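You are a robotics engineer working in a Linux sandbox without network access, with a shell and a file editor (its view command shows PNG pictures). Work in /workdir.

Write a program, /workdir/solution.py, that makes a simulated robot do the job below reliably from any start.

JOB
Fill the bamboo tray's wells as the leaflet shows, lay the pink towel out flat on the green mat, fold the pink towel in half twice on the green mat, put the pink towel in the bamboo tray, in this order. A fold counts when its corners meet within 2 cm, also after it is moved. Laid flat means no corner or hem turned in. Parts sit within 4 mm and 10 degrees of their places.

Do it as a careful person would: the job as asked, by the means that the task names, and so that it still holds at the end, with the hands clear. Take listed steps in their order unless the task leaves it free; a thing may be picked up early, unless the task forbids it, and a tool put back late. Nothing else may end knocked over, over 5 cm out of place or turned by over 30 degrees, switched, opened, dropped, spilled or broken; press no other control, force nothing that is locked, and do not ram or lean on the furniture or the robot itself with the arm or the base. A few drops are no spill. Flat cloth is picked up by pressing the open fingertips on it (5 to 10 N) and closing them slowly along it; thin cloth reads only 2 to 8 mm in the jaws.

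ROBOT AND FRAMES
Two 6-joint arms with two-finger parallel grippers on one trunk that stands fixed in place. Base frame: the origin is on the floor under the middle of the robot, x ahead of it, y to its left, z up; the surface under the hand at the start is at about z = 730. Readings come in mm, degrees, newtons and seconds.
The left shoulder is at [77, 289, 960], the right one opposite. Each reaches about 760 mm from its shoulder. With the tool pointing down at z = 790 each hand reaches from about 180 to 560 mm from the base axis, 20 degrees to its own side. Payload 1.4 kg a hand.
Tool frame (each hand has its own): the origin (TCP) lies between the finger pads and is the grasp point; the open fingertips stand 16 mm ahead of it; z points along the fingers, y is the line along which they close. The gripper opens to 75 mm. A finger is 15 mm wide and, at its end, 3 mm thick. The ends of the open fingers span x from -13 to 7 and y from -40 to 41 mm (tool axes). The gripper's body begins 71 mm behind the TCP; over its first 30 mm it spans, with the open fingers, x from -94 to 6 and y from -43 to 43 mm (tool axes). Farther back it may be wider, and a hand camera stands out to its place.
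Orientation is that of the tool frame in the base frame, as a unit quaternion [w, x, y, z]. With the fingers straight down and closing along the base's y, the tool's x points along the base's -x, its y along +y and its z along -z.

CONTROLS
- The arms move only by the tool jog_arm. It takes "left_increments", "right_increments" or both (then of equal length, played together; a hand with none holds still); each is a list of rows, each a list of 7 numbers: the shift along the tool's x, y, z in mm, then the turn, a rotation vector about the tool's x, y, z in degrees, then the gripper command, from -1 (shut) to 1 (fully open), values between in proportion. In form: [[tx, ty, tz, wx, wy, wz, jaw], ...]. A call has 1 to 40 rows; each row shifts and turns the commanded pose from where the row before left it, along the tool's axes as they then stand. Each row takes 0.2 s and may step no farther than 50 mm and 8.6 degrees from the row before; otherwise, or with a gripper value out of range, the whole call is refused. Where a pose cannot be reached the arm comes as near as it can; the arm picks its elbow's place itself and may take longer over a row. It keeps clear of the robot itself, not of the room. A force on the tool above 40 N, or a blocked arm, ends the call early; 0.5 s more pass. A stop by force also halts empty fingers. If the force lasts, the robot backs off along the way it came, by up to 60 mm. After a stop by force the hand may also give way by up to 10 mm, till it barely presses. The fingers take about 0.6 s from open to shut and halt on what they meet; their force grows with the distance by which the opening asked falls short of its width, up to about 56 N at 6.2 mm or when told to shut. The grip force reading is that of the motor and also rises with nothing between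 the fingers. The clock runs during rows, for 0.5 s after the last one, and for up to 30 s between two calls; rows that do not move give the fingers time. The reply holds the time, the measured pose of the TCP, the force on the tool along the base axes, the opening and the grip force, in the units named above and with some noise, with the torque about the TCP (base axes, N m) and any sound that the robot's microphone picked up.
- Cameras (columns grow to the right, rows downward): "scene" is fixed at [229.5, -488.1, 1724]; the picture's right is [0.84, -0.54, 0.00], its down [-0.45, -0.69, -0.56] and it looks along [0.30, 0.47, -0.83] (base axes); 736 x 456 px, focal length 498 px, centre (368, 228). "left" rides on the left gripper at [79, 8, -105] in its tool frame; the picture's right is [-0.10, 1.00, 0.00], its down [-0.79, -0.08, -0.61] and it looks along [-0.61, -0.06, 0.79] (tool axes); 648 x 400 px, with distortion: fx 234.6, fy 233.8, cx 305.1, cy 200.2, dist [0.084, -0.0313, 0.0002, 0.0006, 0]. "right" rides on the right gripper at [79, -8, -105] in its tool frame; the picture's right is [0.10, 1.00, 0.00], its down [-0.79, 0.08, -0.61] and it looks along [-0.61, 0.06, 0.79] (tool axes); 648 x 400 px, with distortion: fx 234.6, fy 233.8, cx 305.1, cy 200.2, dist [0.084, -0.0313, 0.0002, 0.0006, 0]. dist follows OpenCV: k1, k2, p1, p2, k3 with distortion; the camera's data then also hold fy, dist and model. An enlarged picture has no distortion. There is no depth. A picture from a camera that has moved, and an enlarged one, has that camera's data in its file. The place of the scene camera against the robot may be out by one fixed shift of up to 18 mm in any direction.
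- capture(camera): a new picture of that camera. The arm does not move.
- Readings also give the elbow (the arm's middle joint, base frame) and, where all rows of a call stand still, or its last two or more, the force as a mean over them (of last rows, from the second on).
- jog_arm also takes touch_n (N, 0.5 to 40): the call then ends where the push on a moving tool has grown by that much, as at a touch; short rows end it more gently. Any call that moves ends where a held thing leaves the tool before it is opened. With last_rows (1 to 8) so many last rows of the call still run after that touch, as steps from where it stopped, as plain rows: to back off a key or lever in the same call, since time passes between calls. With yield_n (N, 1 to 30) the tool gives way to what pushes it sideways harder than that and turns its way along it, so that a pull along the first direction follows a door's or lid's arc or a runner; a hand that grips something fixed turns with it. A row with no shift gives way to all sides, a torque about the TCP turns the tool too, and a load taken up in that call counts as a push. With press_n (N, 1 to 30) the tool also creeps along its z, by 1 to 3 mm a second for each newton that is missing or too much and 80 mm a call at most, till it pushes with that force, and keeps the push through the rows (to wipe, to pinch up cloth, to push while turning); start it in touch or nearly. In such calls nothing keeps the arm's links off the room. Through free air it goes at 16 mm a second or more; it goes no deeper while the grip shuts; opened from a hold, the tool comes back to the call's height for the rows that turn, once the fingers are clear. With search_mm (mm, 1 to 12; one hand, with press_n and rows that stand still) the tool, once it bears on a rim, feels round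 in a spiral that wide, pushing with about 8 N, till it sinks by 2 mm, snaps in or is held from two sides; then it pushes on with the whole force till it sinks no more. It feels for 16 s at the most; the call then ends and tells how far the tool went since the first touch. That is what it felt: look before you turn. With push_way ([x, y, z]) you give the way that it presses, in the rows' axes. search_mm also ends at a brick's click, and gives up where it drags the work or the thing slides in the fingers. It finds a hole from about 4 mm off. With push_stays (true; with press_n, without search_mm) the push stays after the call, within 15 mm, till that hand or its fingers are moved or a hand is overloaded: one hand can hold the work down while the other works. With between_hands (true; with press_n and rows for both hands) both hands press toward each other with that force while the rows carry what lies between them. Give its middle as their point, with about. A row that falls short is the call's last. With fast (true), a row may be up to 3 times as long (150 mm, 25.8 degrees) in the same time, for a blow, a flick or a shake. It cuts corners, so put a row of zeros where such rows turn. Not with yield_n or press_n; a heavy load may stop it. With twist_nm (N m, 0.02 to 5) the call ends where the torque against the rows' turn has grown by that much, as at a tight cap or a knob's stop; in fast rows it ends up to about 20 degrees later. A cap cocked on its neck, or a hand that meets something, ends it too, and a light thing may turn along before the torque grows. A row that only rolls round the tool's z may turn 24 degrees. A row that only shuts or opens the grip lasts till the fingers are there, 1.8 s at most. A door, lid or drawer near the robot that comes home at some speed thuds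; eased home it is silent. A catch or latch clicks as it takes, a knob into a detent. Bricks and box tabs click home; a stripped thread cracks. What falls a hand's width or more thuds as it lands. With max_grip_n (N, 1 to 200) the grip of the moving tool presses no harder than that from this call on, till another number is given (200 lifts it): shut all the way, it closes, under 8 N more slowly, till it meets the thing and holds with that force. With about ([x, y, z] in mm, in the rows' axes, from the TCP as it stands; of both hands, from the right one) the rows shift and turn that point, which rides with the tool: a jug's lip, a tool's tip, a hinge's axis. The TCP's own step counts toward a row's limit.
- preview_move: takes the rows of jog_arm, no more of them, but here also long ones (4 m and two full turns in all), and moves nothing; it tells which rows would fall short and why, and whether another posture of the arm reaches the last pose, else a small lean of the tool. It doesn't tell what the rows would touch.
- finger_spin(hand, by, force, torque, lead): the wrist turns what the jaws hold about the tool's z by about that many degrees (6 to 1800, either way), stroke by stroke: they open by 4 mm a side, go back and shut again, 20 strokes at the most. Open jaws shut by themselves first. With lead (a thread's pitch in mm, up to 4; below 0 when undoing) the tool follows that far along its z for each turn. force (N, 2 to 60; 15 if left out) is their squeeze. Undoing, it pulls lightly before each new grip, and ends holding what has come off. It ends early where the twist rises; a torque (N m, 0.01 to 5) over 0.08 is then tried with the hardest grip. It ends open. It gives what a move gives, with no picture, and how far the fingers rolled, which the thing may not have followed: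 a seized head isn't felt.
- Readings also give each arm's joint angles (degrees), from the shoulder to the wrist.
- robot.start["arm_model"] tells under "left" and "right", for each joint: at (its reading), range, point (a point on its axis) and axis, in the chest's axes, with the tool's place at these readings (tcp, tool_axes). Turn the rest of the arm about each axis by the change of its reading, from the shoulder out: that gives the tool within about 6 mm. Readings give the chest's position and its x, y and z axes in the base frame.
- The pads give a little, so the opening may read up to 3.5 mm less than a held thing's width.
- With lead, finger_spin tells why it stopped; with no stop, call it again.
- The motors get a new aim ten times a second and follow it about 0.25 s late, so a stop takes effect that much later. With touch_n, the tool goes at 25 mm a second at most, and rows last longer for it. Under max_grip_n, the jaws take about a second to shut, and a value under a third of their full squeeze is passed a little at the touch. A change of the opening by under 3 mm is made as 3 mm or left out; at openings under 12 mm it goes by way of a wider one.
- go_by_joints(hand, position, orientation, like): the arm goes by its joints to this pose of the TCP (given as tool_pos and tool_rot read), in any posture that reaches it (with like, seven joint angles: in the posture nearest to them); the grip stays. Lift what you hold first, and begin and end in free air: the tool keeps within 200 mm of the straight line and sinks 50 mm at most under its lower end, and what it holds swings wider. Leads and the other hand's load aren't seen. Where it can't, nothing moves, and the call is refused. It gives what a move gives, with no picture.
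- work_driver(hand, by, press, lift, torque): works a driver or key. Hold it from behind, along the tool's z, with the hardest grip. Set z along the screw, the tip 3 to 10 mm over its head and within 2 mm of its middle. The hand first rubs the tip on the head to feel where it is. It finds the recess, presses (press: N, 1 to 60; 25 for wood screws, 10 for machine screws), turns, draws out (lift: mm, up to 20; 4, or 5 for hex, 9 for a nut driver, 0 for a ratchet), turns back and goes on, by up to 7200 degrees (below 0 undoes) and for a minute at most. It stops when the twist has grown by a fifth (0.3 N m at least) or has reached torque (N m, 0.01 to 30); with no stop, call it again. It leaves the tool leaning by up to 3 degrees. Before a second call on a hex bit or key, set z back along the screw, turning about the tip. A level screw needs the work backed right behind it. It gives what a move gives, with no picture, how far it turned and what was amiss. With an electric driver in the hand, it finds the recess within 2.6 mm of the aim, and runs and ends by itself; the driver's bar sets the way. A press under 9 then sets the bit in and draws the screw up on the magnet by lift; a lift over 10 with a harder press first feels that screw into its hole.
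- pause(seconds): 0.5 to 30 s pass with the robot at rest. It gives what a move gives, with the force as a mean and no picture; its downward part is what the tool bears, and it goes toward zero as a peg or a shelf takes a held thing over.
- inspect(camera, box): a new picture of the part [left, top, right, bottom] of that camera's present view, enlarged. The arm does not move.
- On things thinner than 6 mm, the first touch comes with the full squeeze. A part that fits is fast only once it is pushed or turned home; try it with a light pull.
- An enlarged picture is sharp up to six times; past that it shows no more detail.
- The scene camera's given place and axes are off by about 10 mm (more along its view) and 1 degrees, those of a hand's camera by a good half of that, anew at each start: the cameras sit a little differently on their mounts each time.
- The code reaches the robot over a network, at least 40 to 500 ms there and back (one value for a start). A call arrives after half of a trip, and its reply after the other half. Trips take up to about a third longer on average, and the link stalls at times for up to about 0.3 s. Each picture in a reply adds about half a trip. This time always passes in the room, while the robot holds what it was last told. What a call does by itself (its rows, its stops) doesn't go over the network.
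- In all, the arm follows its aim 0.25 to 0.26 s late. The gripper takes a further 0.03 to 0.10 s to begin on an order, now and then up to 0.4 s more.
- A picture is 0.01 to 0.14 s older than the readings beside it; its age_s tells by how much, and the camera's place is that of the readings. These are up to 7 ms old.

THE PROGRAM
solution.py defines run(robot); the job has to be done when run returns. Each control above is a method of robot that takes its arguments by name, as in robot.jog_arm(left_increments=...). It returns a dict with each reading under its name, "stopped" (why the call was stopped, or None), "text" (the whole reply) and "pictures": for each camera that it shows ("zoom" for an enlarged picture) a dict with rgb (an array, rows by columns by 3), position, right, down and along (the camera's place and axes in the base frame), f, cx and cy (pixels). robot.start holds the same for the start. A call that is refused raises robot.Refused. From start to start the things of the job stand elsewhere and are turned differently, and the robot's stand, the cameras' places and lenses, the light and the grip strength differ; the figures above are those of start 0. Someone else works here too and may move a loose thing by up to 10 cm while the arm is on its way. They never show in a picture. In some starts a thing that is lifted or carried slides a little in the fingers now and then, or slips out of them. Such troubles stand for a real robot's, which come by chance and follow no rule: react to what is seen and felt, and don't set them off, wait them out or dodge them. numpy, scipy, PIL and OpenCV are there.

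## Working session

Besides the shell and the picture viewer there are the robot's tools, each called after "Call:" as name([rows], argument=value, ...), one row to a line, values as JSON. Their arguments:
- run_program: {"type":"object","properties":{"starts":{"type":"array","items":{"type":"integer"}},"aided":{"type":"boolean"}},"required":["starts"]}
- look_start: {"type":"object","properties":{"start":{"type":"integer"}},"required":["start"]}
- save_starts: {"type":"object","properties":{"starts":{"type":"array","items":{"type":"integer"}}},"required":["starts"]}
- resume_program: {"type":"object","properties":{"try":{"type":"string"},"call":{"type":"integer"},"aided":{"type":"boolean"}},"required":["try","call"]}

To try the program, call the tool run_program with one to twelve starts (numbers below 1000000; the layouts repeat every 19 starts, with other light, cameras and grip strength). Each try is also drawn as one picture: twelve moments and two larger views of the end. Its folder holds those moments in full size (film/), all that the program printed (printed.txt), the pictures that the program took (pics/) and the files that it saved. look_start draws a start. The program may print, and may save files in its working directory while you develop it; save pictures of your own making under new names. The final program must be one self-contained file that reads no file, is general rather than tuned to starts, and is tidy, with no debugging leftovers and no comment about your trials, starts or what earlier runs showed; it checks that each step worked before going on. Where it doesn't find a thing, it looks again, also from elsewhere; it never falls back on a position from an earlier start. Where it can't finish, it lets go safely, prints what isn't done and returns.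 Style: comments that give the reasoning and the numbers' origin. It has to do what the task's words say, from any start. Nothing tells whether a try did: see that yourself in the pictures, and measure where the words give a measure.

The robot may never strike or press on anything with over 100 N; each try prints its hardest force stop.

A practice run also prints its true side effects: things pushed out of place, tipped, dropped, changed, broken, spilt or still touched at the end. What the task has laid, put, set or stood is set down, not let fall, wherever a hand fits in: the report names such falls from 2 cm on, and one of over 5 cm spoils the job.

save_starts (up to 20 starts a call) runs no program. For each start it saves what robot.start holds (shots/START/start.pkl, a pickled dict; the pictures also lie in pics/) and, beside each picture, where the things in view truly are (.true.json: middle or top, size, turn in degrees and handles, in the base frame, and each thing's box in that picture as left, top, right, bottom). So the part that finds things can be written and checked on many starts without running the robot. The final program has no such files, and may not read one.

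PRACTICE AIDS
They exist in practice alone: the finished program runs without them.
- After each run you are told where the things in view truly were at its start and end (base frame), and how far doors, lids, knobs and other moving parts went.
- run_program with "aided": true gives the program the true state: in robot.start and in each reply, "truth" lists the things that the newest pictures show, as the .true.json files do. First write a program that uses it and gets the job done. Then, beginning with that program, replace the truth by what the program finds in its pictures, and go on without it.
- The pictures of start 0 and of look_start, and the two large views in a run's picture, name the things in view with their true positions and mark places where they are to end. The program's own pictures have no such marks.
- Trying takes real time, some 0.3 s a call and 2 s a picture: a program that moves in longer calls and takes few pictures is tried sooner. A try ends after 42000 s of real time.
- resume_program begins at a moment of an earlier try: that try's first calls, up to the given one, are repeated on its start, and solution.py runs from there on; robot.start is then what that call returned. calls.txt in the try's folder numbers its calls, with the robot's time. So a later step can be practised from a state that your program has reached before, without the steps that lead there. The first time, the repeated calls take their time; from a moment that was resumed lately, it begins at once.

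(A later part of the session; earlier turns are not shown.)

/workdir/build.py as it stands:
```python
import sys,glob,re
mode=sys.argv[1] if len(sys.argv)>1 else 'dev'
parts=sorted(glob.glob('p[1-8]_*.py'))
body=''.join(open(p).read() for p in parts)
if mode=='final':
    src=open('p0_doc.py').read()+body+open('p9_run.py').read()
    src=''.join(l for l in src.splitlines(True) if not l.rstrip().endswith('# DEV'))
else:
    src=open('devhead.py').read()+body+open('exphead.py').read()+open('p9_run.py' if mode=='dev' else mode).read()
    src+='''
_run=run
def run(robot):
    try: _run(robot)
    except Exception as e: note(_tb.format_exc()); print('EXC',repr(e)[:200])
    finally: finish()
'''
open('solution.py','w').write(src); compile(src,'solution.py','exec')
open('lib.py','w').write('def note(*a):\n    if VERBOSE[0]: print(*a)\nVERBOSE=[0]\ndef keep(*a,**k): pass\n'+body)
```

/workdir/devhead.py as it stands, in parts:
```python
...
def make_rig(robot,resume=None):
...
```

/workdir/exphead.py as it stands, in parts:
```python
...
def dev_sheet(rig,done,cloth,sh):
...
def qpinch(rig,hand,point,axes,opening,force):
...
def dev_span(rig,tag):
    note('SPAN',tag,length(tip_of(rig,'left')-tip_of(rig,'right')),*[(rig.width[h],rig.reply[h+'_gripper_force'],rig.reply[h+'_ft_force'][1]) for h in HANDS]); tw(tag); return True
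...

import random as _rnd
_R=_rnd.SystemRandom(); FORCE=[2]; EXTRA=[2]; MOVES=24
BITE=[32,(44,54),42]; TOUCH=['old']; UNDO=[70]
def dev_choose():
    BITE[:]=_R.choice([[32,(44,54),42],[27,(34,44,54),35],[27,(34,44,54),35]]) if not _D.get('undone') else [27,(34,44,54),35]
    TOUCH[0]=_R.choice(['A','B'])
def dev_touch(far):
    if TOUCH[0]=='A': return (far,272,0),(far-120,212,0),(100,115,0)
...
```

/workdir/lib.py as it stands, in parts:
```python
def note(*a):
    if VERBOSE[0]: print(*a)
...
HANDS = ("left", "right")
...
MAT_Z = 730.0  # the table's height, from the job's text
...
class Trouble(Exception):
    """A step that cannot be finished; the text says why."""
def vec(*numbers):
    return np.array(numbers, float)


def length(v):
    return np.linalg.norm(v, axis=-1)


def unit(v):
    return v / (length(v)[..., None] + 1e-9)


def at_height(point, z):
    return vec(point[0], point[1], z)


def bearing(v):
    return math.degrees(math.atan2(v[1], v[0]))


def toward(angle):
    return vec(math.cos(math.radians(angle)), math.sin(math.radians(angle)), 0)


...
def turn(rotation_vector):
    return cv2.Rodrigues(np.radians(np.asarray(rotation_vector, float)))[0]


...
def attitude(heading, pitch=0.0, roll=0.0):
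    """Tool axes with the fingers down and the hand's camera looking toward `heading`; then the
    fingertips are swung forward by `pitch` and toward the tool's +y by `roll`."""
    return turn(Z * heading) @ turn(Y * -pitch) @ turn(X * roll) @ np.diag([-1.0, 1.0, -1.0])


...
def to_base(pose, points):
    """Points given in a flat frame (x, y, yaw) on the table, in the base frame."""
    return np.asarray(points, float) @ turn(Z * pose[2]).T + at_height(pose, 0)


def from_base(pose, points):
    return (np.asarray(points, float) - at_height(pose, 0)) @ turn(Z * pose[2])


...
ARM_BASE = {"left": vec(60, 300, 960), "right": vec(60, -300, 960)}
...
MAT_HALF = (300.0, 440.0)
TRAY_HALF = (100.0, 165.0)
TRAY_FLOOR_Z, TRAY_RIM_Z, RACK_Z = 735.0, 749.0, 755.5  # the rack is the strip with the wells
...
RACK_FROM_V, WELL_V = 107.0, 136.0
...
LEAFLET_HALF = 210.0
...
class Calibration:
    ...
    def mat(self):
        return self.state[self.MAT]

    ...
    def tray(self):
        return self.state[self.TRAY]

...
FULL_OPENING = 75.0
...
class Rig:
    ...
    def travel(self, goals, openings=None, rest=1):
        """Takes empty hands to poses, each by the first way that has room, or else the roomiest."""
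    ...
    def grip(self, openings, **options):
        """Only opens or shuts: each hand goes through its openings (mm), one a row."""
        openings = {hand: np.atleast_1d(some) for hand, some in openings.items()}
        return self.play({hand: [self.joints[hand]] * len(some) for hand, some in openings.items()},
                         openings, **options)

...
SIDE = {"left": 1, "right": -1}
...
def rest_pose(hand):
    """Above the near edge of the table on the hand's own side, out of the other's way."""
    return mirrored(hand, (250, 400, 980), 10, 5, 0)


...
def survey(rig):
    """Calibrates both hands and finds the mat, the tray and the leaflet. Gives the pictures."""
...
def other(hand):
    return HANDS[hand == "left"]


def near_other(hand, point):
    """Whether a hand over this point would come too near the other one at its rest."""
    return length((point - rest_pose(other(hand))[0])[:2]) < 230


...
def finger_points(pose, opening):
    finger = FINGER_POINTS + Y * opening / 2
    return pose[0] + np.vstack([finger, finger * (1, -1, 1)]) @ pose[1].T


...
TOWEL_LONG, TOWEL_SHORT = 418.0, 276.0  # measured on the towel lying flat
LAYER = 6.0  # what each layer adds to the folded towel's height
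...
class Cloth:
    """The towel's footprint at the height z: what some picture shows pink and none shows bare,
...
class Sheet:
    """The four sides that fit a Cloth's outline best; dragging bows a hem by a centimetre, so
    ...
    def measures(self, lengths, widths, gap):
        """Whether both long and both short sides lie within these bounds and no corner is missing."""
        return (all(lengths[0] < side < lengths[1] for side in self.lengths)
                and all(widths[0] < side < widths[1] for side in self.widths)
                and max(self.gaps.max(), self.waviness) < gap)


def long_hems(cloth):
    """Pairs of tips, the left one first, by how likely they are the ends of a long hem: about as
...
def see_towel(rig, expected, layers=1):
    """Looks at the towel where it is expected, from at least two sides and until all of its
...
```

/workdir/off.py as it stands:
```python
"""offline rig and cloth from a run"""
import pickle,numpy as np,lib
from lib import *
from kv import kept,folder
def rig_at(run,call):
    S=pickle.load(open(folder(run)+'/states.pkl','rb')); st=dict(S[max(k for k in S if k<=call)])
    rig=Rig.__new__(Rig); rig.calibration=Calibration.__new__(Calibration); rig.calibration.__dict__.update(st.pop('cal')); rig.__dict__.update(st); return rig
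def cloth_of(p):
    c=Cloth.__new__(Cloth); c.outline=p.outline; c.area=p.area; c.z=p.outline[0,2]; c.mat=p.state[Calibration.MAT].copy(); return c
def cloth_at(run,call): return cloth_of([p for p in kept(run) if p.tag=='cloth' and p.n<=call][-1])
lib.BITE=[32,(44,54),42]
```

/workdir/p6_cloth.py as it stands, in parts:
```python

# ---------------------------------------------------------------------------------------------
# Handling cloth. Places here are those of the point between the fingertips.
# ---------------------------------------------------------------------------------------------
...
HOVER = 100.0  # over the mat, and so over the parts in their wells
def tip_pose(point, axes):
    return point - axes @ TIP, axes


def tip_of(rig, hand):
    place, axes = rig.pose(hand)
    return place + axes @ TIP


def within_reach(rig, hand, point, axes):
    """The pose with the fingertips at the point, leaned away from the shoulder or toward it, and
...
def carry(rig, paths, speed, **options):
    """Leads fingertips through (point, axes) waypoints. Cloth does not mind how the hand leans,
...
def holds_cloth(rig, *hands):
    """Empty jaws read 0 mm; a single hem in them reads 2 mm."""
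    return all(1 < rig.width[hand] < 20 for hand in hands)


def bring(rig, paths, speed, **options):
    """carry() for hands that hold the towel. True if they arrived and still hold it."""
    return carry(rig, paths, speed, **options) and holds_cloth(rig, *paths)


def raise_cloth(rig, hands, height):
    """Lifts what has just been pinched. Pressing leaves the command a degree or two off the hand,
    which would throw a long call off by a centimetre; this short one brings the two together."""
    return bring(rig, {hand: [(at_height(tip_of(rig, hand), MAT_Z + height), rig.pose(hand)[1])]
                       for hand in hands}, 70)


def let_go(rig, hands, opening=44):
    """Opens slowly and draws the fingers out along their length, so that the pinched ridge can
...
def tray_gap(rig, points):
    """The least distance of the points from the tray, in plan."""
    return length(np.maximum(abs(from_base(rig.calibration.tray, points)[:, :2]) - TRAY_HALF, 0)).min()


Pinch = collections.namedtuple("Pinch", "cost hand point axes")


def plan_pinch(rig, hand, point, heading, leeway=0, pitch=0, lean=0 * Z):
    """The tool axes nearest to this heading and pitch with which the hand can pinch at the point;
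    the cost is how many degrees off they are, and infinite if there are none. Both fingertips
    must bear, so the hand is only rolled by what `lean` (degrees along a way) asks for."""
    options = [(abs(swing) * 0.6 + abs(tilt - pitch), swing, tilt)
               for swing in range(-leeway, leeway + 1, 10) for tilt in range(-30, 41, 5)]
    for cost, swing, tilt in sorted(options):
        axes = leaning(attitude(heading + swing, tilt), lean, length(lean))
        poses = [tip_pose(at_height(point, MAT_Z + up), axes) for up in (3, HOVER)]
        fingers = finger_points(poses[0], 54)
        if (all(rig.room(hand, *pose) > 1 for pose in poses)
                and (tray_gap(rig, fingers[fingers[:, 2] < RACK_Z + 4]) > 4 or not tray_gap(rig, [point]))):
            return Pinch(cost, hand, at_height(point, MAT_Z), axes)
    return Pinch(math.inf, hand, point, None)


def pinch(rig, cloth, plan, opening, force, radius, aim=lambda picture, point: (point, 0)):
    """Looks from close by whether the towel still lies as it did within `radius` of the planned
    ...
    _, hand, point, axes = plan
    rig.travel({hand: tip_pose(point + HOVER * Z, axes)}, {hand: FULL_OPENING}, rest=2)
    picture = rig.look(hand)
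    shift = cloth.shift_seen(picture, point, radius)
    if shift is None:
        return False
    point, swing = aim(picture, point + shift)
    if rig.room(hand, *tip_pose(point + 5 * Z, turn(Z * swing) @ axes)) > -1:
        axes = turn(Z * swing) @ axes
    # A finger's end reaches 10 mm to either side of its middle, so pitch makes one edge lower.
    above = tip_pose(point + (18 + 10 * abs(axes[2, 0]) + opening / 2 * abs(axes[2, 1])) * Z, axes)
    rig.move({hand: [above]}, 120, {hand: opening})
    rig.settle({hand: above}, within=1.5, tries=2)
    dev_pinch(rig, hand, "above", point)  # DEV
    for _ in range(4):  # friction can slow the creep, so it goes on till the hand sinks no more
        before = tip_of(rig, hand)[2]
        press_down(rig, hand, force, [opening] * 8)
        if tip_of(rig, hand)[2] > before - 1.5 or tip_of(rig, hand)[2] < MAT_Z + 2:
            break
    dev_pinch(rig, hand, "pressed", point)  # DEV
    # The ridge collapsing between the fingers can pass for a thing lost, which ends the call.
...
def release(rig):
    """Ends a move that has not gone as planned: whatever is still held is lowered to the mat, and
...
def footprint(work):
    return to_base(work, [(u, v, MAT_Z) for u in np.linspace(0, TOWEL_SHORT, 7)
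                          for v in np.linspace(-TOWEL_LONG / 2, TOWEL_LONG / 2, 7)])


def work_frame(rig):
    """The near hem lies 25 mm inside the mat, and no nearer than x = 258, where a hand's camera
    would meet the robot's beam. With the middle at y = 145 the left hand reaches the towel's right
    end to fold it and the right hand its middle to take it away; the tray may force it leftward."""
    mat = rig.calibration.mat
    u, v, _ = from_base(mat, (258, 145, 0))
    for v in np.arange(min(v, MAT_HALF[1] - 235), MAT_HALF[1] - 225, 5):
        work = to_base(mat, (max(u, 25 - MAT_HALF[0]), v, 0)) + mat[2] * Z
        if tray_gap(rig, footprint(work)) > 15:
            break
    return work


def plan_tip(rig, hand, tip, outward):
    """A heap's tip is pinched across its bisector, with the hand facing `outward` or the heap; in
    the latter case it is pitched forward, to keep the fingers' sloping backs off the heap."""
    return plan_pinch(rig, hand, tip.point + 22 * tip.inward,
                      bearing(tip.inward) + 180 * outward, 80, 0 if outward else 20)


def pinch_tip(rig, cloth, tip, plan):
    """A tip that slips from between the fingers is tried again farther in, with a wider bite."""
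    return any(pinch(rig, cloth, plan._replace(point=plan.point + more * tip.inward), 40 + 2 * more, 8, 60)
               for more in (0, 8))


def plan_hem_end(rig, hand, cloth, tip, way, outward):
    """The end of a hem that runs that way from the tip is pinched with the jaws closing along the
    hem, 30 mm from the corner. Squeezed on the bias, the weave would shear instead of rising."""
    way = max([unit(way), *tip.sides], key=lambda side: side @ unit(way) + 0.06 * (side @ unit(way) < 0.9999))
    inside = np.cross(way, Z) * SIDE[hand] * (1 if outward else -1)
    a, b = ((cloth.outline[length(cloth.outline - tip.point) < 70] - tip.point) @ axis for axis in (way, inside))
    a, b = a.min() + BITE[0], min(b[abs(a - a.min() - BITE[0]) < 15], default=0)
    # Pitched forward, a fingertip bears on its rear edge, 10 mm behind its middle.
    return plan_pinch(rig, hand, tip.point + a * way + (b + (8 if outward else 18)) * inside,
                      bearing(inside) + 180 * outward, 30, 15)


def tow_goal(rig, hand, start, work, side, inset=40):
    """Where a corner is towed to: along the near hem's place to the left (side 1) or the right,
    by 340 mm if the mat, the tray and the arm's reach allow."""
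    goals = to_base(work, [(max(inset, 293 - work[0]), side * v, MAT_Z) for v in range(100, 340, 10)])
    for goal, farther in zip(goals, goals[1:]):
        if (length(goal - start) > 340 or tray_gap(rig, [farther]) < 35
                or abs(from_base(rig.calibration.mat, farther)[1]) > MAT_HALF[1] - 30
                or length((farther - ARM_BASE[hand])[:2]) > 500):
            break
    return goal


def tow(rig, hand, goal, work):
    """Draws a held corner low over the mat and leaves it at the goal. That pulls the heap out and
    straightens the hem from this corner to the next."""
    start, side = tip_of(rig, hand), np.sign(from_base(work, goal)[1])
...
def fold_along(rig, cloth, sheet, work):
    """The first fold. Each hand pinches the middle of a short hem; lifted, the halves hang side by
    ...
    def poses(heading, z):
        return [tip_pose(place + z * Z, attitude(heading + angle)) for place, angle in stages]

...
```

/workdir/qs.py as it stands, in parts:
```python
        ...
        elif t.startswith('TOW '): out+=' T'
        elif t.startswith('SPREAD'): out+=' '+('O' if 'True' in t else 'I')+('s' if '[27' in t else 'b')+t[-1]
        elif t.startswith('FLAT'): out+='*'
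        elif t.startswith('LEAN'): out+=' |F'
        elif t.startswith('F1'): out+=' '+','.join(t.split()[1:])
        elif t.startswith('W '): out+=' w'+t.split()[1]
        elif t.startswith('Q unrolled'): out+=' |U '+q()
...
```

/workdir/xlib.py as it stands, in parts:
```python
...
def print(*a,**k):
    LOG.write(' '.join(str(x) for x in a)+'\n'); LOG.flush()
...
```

```bash
cd /workdir && cp p6_cloth.py p6_102.txt && python - <<'E'
s=open('p6_cloth.py').read()
def rep(a,b,n=1):
    global s
    assert s.count(a)==n,(a,s.count(a)); s=s.replace(a,b)
rep('''Pinch = collections.namedtuple("Pinch", "cost hand point axes")
''','''def clear_of_rim(rig, point, axes, opening):
    """Whether fingers that close on the mat at this point stay 8 mm off the tray's rim and rack,
    be it outside or inside. Under the towel, the rim would be gripped along with it."""
    pose = tip_pose(at_height(point, MAT_Z + 3), axes)
    fingers = np.vstack([finger_points(pose, width) for width in (0, opening)])
    fingers = fingers[fingers[:, 2] < RACK_Z + 4]
    u, v, _ = from_base(rig.calibration.tray, fingers).T
    return tray_gap(rig, fingers) > 8 or max(abs(u).max() - TRAY_HALF[0], -v.min() - TRAY_HALF[1],
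                                             v.max() - RACK_FROM_V) < -16


Pinch = collections.namedtuple("Pinch", "cost hand point axes")
''')
rep('''        poses = [tip_pose(at_height(point, MAT_Z + up), axes) for up in (3, HOVER)]
        fingers = finger_points(poses[0], 54)
        if (all(rig.room(hand, *pose) > 1 for pose in poses)
                and (tray_gap(rig, fingers[fingers[:, 2] < RACK_Z + 4]) > 4 or not tray_gap(rig, [point]))):
''','''        if (all(rig.room(hand, *tip_pose(at_height(point, MAT_Z + up), axes)) > 1 for up in (3, HOVER))
                and clear_of_rim(rig, point, axes, 54)):
''')
rep('''        axes = turn(Z * swing) @ axes
    # A finger''','''        axes = turn(Z * swing) @ axes
    if not clear_of_rim(rig, point, axes, opening):
        note("RIM")  # DEV
        return False
    # A finger''')
rep("        if tray_gap(rig, footprint(work)) > 15:","        if tray_gap(rig, footprint(work)) > 45:")
a=s.index('def plan_tip('); b=s.index('# ---------------------------------------------------------------------------------------------\n# Folding it')
new='''def plan_tip(rig, hand, tip, outward):
    """A heap's tip is pinched across its bisector, with the hand facing `outward` or the heap; in
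    the latter case it is pitched forward, to keep the fingers' sloping backs off the heap."""
    return plan_pinch(rig, hand, tip.point + 22 * tip.inward,
                      bearing(tip.inward) + 180 * outward, 80, 0 if outward else 20)


def pinch_tip(rig, cloth, tip, plan, openings):
    """A tip that slips from between the fingers is tried again with a wider bite, farther in."""
    return any(pinch(rig, cloth, plan._replace(point=plan.point + max(0, opening / 2 - 20) * tip.inward),
                     opening, 8, 60) for opening in openings)


def plan_hem_end(rig, hand, cloth, tip, way, outward):
    """The end of a hem that runs that way from the tip is pinched with the jaws closing along the
    hem, 27 mm from the corner. Squeezed on the bias, the weave would shear instead of rising."""
    way = max([unit(way), *tip.sides], key=lambda side: side @ unit(way) + 0.06 * (side @ unit(way) < 0.9999))
    inside = np.cross(way, Z) * SIDE[hand] * (1 if outward else -1)
    a, b = ((cloth.outline[length(cloth.outline - tip.point) < 70] - tip.point) @ axis for axis in (way, inside))
    a, b = a.min() + 27, min(b[abs(a - a.min() - 27) < 15], default=0)
    # Pitched forward, a fingertip bears on its rear edge, 10 mm behind its middle.
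    return plan_pinch(rig, hand, tip.point + a * way + (b + (8 if outward else 18)) * inside,
                      bearing(inside) + 180 * outward, 30, 15)


def tow_goal(rig, hand, start, work, side, inset=40):
    """Where a corner is towed to: along the near hem's place to the left (side 1) or the right,
    by 340 mm if the mat, the tray and the arm's reach allow."""
    goals = to_base(work, [(max(inset, 293 - work[0]), side * v, MAT_Z) for v in range(100, 340, 10)])
    for goal, farther in zip(goals, goals[1:]):
        if (length(goal - start) > 340 or tray_gap(rig, [farther]) < 110
                or abs(from_base(rig.calibration.mat, farther)[1]) > MAT_HALF[1] - 30
                or length((farther - ARM_BASE[hand])[:2]) > 500):
            break
    return goal


def tow(rig, hand, goal, work):
    """Draws a held corner low over the mat and leaves it at the goal. That pulls the heap out and
    straightens the hem from this corner to the next."""
    start, side = tip_of(rig, hand), np.sign(from_base(work, goal)[1])
    axes = attitude(work[2] - side * (90 if side == SIDE[hand] else 35), 15)
    # Bowing toward the robot, the way draws the heap's far end into reach.
    bend = vec(goal[0], (start[1] + goal[1]) / 2, MAT_Z + 70)
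    if bring(rig, {hand: [(bend, axes), (goal + 45 * Z - 25 * side * Y, axes), (goal + 12 * Z, axes)]},
             130, rest=1):
        let_go(rig, [hand], 36)


def hang_and_lay(rig, tail, goal, heading):
    """The left hand lifts the towel till it hangs free over `tail`, and lays it down from there to
    the goal, which is as far off as the towel hangs long. Its end grazes the mat at first, and so
    trails instead of curling under."""
    def way(*stages):
        return [(tail + part * (goal - tail) + z * Z, attitude(heading)) for part, z in stages]

    drop = length(goal - tail)
    halfway = (at_height((tip_of(rig, "left") + tail) / 2, MAT_Z + drop / 2 + 50),
               attitude((bearing(-rig.pose("left")[1][:, 0]) + heading) / 2))
    if (raise_cloth(rig, ["left"], 60)
            and bring(rig, {"left": [halfway, *way((0, drop + 40))]}, 150, rest=4)
            and dev_span(rig, "hung")  # DEV
            and bring(rig, {"left": way((0, drop + 5), (0.27, 0.85 * drop), (0.66, 0.41 * drop), (0.9, 50), (1, 15))},
                      130, rest=1)):
        let_go(rig, ["left"], 36)


def spread(rig, work, outward):
    """Lifts the towel by the held ends of a long hem and lays it down with the same face up,
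    dragging it a little so that it comes to lie smooth. The hem that is held ends as the far one
    if the hands face `outward`."""
    def way(*stages):
        # The hem is taut at this span: at each end 35 mm of it are in the jaws or beyond them.
        return {hand: [(to_base(work, (TOWEL_SHORT + 25 - u if outward else u, SIDE[hand] * (TOWEL_LONG / 2 - 35), MAT_Z + z)),
                        attitude(work[2], 15, SIDE[hand] * roll)) for u, z, roll in stages] for hand in HANDS}

    # The hanging hem is to touch down 50 mm beyond its place, if the leaflet leaves room for that.
    far = TOWEL_SHORT + 50
    if rig.leaflet is not None and not outward:
        foot = from_base(work, to_base(rig.leaflet, [(0, v, 0) for v in np.linspace(-1, 1, 15) * LEAFLET_HALF]))
        far = max(TOWEL_SHORT, min([far] + [u - 25 for u, v, _ in foot if abs(v) < TOWEL_LONG / 2 + 30]))
    note("SPREAD", outward, far)  # DEV
    if (raise_cloth(rig, HANDS, 50)
            and bring(rig, way((170, TOWEL_SHORT + 35, 0), (far, TOWEL_SHORT + 20, 0)), 130, rest=2)
            and dev_span(rig, "hang")  # DEV
            and bring(rig, way((far - 5, 262, 0), (far - 70, 232, 0), (105, 115, 0), (45, 42, 12), (15, 16, 18)),
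                      130, rest=1)):
        return let_go(rig, HANDS, 40)
    # If one corner has slipped out, the other is brought to the middle, away from the tray.
    for hand in HANDS:
        if holds_cloth(rig, hand) and not holds_cloth(rig, other(hand)):
            note("SLIPPED", other(hand))  # DEV
            rig.travel({other(hand): rest_pose(other(hand))})
            carry(rig, {hand: [(to_base(work, (130, 0, MAT_Z + 300)), attitude(work[2]))]}, 130)


class Spreader:
    """Works toward a flat towel, a move at a time."""

    def __init__(self, rig):
        self.rig = rig
        self.missed = []  # where pinches have come up empty
        self.best = 0.0  # the most of the towel's area that has lain open since it last hung
        self.idle = 0  # how many moves in a row have not added to that
        self.outward = None  # the side from which it was last spread

    def move(self, cloth, work):
        """Both hands spread the towel if they can take the ends of a long hem. If they cannot, or
        if that leads nowhere, it is shaken out."""
        share = cloth.area / (TOWEL_LONG * TOWEL_SHORT)
        self.idle = 0 if share > self.best + 0.05 else self.idle + 1
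        self.best = max(self.best, share)
        if self.idle >= (4 if share > 0.8 else 2) or not self._spread(cloth, work):
            self.best, self.outward = 0.0, None
            if dev_tow(): return self._tow(cloth, work)  # DEV
            self._shake(cloth, work)

    def _doubt(self, *tips):
        return 25 * sum(length(tip.point - point) < 30 for tip in tips for point in self.missed)

    def _spread(self, cloth, work):
        rig, hems, options = self.rig, long_hems(cloth), []
        for score, *tips in hems[:4]:
            way = tips[0].point - tips[1].point
            if score > max(-50, hems[0][0] - 70) and length(way) > 320 and abs(bearing(way) - 90) < 70:
                outward = np.cross(way, cloth.outline.mean(0) - tips[1].point)[2] > 0
                plans = [plan_hem_end(rig, hand, cloth, tip, -SIDE[hand] * way, outward)
                         for hand, tip in zip(HANDS, tips)]
                note("PAIR", score, *[tip.point for tip in tips], outward, [p.cost for p in plans])  # DEV
                cost = sum(plan.cost for plan in plans)
                # Laid outward, the towel comes to lie flat twice as often. But where a side has
                # brought no gain, it may be a crease and not a hem.
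                if cost < 110:
                    options.append((cost / 2 - score + self._doubt(*tips) - 20 * outward
                                    + 100 * (self.idle % 2 and outward == self.outward), tips, plans, outward))
        if not options:
            return False
        _, tips, plans, outward = min(options, key=lambda option: option[0])
        rig.travel({"right": rest_pose("right")})
        for tip, plan in zip(tips, plans):
            # The narrowest bite that holds is the likeliest to hold one layer only.
            if not any(pinch(rig, cloth, plan, opening, 8, 70) for opening in (34, 44, 54)):
                self.missed.append(tip.point)
                return True
        self.outward, self.missed = outward, []
        spread(rig, work, outward)
        return True

    def _shake(self, cloth, work):
        """Hung by any point, the towel falls open, and laid down it trails a true corner. Hung by
        that, it often shows a long hem. A corner is sharp and sticks far out."""
        rig, middle = self.rig, cloth.outline.mean(0)
        options = [(tip.blunt + self._doubt(tip) - 0.3 * length(tip.point - middle) - 0.1 * tip.point[1]
                    + plan.cost / 2, tip, plan, outward)
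                   for tip in cloth.tips() for outward in (False, True)
                   for plan in [plan_tip(rig, "left", tip, outward)]]
        cost, tip, plan, outward = min(options, key=lambda option: option[0], default=[math.inf] * 4)
        if cost == math.inf:
            raise Trouble("the left hand can reach no corner of the towel")
        # It ends as far right as leaves the corner well clear of the tray, and trails to the left,
        # or to the left and away if it would otherwise leave the mat.
        goals = to_base(work, [(80, v, MAT_Z) for v in range(-200, 100, 10)])
        goal = next((goal for goal in goals if tray_gap(rig, [goal]) > 100), goals[-1])
        room = MAT_HALF[1] - 30 - from_base(rig.calibration.mat, goal)[1]
        angle = work[2] + math.degrees(math.asin(min(1, room / 480)))
        note("SHAKE", plan.point, outward, goal, angle)  # DEV
        rig.travel({"right": rest_pose("right")})
        if pinch_tip(rig, cloth, tip, plan, (32, 40, 56)):
            self.missed = []
            hang_and_lay(rig, goal + 480 * toward(angle), goal, work[2] + dev_heading(outward))
        else:
            self.missed.append(tip.point)

    def _tow(self, cloth, work):
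        rig, options = self.rig, []
        for tip, (hand, side) in itertools.product(cloth.tips(), (("right", -1), ("left", -1), ("left", 1))):
            goal = tow_goal(rig, hand, tip.point, work, side, np.clip(170 - from_base(work, cloth.outline.mean(0))[0], 40, 120))
            cost = (tip.blunt - length(cloth.outline - tip.point).max()
                    + max(0, 340 - length(goal - tip.point))**2 / 300 + 25 * (hand == "left") + 25 * (side > 0)
                    - 70 * unit(goal - tip.point) @ unit(tip.point - cloth.outline.mean(0)))
            if not near_other(hand, tip.point):
                options += [(cost + plan.cost / 2, tip, plan, goal)
                            for plan in (plan_tip(rig, hand, tip, outward) for outward in (False, True))]
        cost, tip, plan, goal = min(options, key=lambda option: option[0], default=[math.inf] * 4)
        if cost == math.inf:
            raise Trouble("no hand can reach a corner of the towel")
        note("TOW", plan.hand, plan.point, goal, bearing(-plan.axes[:, 0]))  # DEV
        rig.travel({other(plan.hand): rest_pose(other(plan.hand))})
        if pinch_tip(rig, cloth, tip, plan, (40, 56)) and raise_cloth(rig, [plan.hand], 40):
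            tow(rig, plan.hand, goal, work)


'''
s=s[:a]+new+s[b:]
open('p6_cloth.py','w').write(s)
h=open('exphead.py').read(); h=h[:h.index('import random as _rnd')]
h+='''import random as _rnd
_R=_rnd.SystemRandom(); TOWS=[_R.random()<0.5]
def dev_tow():
    t=TOWS[0]; TOWS[0]=False; return t
def dev_heading(outward):
    h=_R.choice([65,0])*(-1 if outward else 1); note('HEAD',h); return h
'''
open('exphead.py','w').write(h)
open('exp_lay.py','w').write('''
def run(robot):
    rig = make_rig(robot)
    pictures = survey(rig)
    heap = Cloth(pictures, rig.calibration.mat, MAT_Z + LAYER)
    expected = heap.outline[::15]; sp = Spreader(rig)
    for hand in HANDS: rig.grip({hand: FULL_OPENING}, max_grip_n=50)
    for move in range(16):
        cloth = see_towel(rig, expected, 1)
        sheet, work = Sheet(cloth, Y), work_frame(rig)
        dev_sheet(rig, 0, cloth, sheet); expected = footprint(work)
        try:
            if sheet.measures((390, 430), (258, 290), 13):
                note('FLAT'); sp = Spreader(rig)
                if move > 13: break
                if _R.random() < 0.25:
                    note('SCRAMBLE fold'); fold_along(rig, cloth, sheet, work)
                else:
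                    note('SCRAMBLE drop'); p = sheet.middle + _R.uniform(-150,170) * sheet.along + _R.uniform(-100,60) * sheet.across
                    plan = plan_pinch(rig, 'left', p, _R.uniform(-60,60), 80)
                    rig.travel({'right': rest_pose('right')}); qpinch(rig, 'left', plan.point, plan.axes, 44, 8)
                    raise_cloth(rig, ['left'], 60); carry(rig, {'left': [(to_base(work, (150, 60, MAT_Z + 330)), plan.axes)]}, 150)
            else: sp.move(cloth, work)
        except Trouble as trouble: note('TROUBLE', trouble)
        release(rig)
    rig.travel({hand: rest_pose(hand) for hand in HANDS}, {hand: FULL_OPENING for hand in HANDS})
''')
q=open('qs.py').read()
q=q.replace("""out+=' '+('O' if 'True' in t else 'I')+('s' if '[27' in t else 'b')+t[-1]""","""out+=' '+('O' if 'True' in t else 'I')
        elif t.startswith('HEAD'): out+=' H'+t.split()[1]+':'
        elif t.startswith('SCRAMBLE'): out+=' |'+t.split()[1]
        elif t.startswith('SLIPPED'): out+='slip'
        elif t.startswith('RIM'): out+=' rim'""")
open('qs.py','w').write(q)
E
python build.py exp_lay.py && cat > t61.py <<'E'
from off import *
np.set_printoptions(precision=0,suppress=True)
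for run in ('102_start52','102_start58','101_start46','102_start53','102_start45','101_start43'):
    rig=rig_at(run,200); work=work_frame(rig)
    goals = to_base(work, [(80, v, MAT_Z) for v in range(-200, 100, 10)])
    goal = next((goal for goal in goals if tray_gap(rig, [goal]) > 100), goals[-1])
    room = MAT_HALF[1] - 30 - from_base(rig.calibration.mat, goal)[1]
    angle = work[2] + math.degrees(math.asin(min(1, room / 480))); tail=goal+480*toward(angle); out=[]
    for h in (65,0,-65):
        for part,z in ((0,520),(0.27,408),(0.66,197),(1,15)):
            try: P,A=within_reach(rig,'left',tail+part*(goal-tail)+z*Z,attitude(work[2]+h)); out.append(f'{np.degrees(np.arccos(-A[2,2])):.0f}/{rig.room("left",P,A):.0f}')
            except Trouble: out.append('X')
        out.append('|')
    print(run,work,goal,tail,*out)
E
python t61.py
```

```text
102_start52 [260. 190.  -3.] [333.  36. 730.] [357. 515. 730.] 55/6 32/1 0/14 0/17 | 52/2 35/4 0/12 0/32 | 47/2 32/3 0/13 0/35 |
102_start58 [258. 200.   0.] [338.  50. 730.] [337. 530. 730.] 52/6 30/4 0/20 0/12 | 52/8 30/3 0/19 0/22 | 45/3 27/2 0/19 0/20 |
101_start46 [287. 330.   0.] [368. 130. 730.] [636. 528. 730.] 75/2 45/11 0/8 0/23 | X 47/9 0/4 0/35 | 75/12 40/5 0/7 0/35 |
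102_start53 [258. 145.  -1.] [336. -56. 730.] [565. 366. 730.] 62/8 32/2 0/10 0/4 | 67/14 37/5 0/3 0/32 | 60/7 35/6 0/3 0/29 |
102_start45 [276. 185.   1.] [359. -13. 730.] [352. 466. 730.] 50/3 27/2 0/20 0/6 | 50/2 30/4 0/17 0/35 | 45/2 27/3 0/18 0/35 |
101_start43 [289. 145.  -0.] [368. -46. 730.] [607. 370. 730.] 67/5 37/6 0/3 0/15 | 72/12 42/7 5/4 0/27 | 65/3 37/3 5/5 0/24 |
```

```bash
cd /workdir && python - <<'E'
s=open('p6_cloth.py').read()
def rep(a,b,n=1):
    global s
    assert s.count(a)==n,(a,s.count(a)); s=s.replace(a,b)
rep('''def hang_and_lay(rig, tail, goal, heading):
    """The left hand lifts the towel till it hangs free over `tail`, and lays it down from there to
    the goal, which is as far off as the towel hangs long. Its end grazes the mat at first, and so
    trails instead of curling under."""''','''def hang_and_lay(rig, drop, tail, goal, heading):
    """The left hand lifts the towel till it hangs free, `drop` mm long, over `tail`, and lays it
    down from there to the goal. Its end grazes the mat at first, and so trails instead of curling
    under."""''')
rep("    drop = length(goal - tail)\n","")
a=s.index("        # It ends as far right as leaves"); b=s.index('        rig.travel({"right": rest_pose("right")})\n        if pinch_tip(rig, cloth, tip, plan, (32')
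s=s[:a]+'''        # From the mat's left end it is laid to the right, by its diagonal's length if that leaves
        # the corner well clear of the tray.
        left = min(330, MAT_HALF[1] - 30 - from_base(rig.calibration.mat, at_height(work, 0))[1])
        goals = to_base(work, [(45, left - v, MAT_Z) for v in range(470, 300, -10)])
        goal = next((goal for goal in goals if tray_gap(rig, [goal]) > 90), goals[-1])
        tail = to_base(work, (130 + min(100, 2 * length(goal - goals[0])), left, MAT_Z))
        note("SHAKE", plan.point, outward, goal, tail)  # DEV
'''+s[b:]
rep("hang_and_lay(rig, goal + 480 * toward(angle), goal, work[2] + dev_heading(outward))","hang_and_lay(rig, 480, tail, goal, work[2] + dev_heading(outward))")
open('p6_cloth.py','w').write(s)
E
python build.py exp_lay.py && cat > t61.py <<'E'
from off import *
np.set_printoptions(precision=0,suppress=True)
for run in ('102_start52','101_start42','101_start46','102_start53','102_start45','101_start43'):
    try: rig=rig_at(run,200)
    except Exception as e: print(e); continue
    work=work_frame(rig)
    left = min(330, MAT_HALF[1] - 30 - from_base(rig.calibration.mat, at_height(work, 0))[1])
    goals = to_base(work, [(45, left - v, MAT_Z) for v in range(470, 300, -10)])
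    goal = next((goal for goal in goals if tray_gap(rig, [goal]) > 90), goals[-1])
    tail = to_base(work, (130 + min(100, 2 * length(goal - goals[0])), left, MAT_Z)); out=[]
    for h in (65,0,-65):
        for part,z in ((0,520),(0.27,408),(0.66,197),(1,15)):
            try: P,A=within_reach(rig,'left',tail+part*(goal-tail)+z*Z,attitude(work[2]+h)); out.append(f'{np.degrees(np.arccos(-A[2,2])):.0f}/{rig.room("left",P,A):.0f}')
            except Trouble: out.append('X')
        out.append('|')
    print(run,work,goal,tail,rig.leaflet,*out)
E
python t61.py
```

```text
102_start52 [260. 190.  -3.] [298.  48. 730.] [407. 513. 730.] [620.  15.   4.] 55/4 32/2 0/14 0/15 | 55/5 35/4 0/13 0/15 | 50/7 32/5 0/13 0/35 |
101_start42 [258. 180.   1.] [305.   5. 730.] [485. 427. 730.] [645.  85. -10.] 57/15 30/5 0/18 0/7 | 60/14 32/5 0/16 0/16 | 52/12 30/6 0/16 0/26 |
101_start46 [287. 330.   0.] [333.  58. 730.] [417. 528. 730.] [695.  75.   0.] 55/2 30/2 0/17 0/10 | 55/2 32/4 0/15 0/32 | 47/2 30/5 0/16 0/35 |
102_start53 [258. 145.  -1.] [ 300. -101.  730.] [391. 368. 730.] [ 640. -100.  -16.] 50/3 27/1 0/16 0/12 | 52/4 30/1 0/12 0/21 | 47/2 30/3 0/11 0/23 |
102_start45 [276. 185.   1.] [324.   9. 730.] [402. 481. 730.] [700. -90.   8.] 52/7 27/3 0/20 0/5 | 52/5 30/4 0/18 0/29 | 47/7 27/4 0/19 0/35 |
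101_start43 [289. 145.  -0.] [333. -78. 730.] [461. 371. 730.] [685. -65.  -8.] 52/5 30/3 0/11 0/9 | 55/4 32/2 0/6 0/27 | 50/3 30/1 0/6 0/22 |
```

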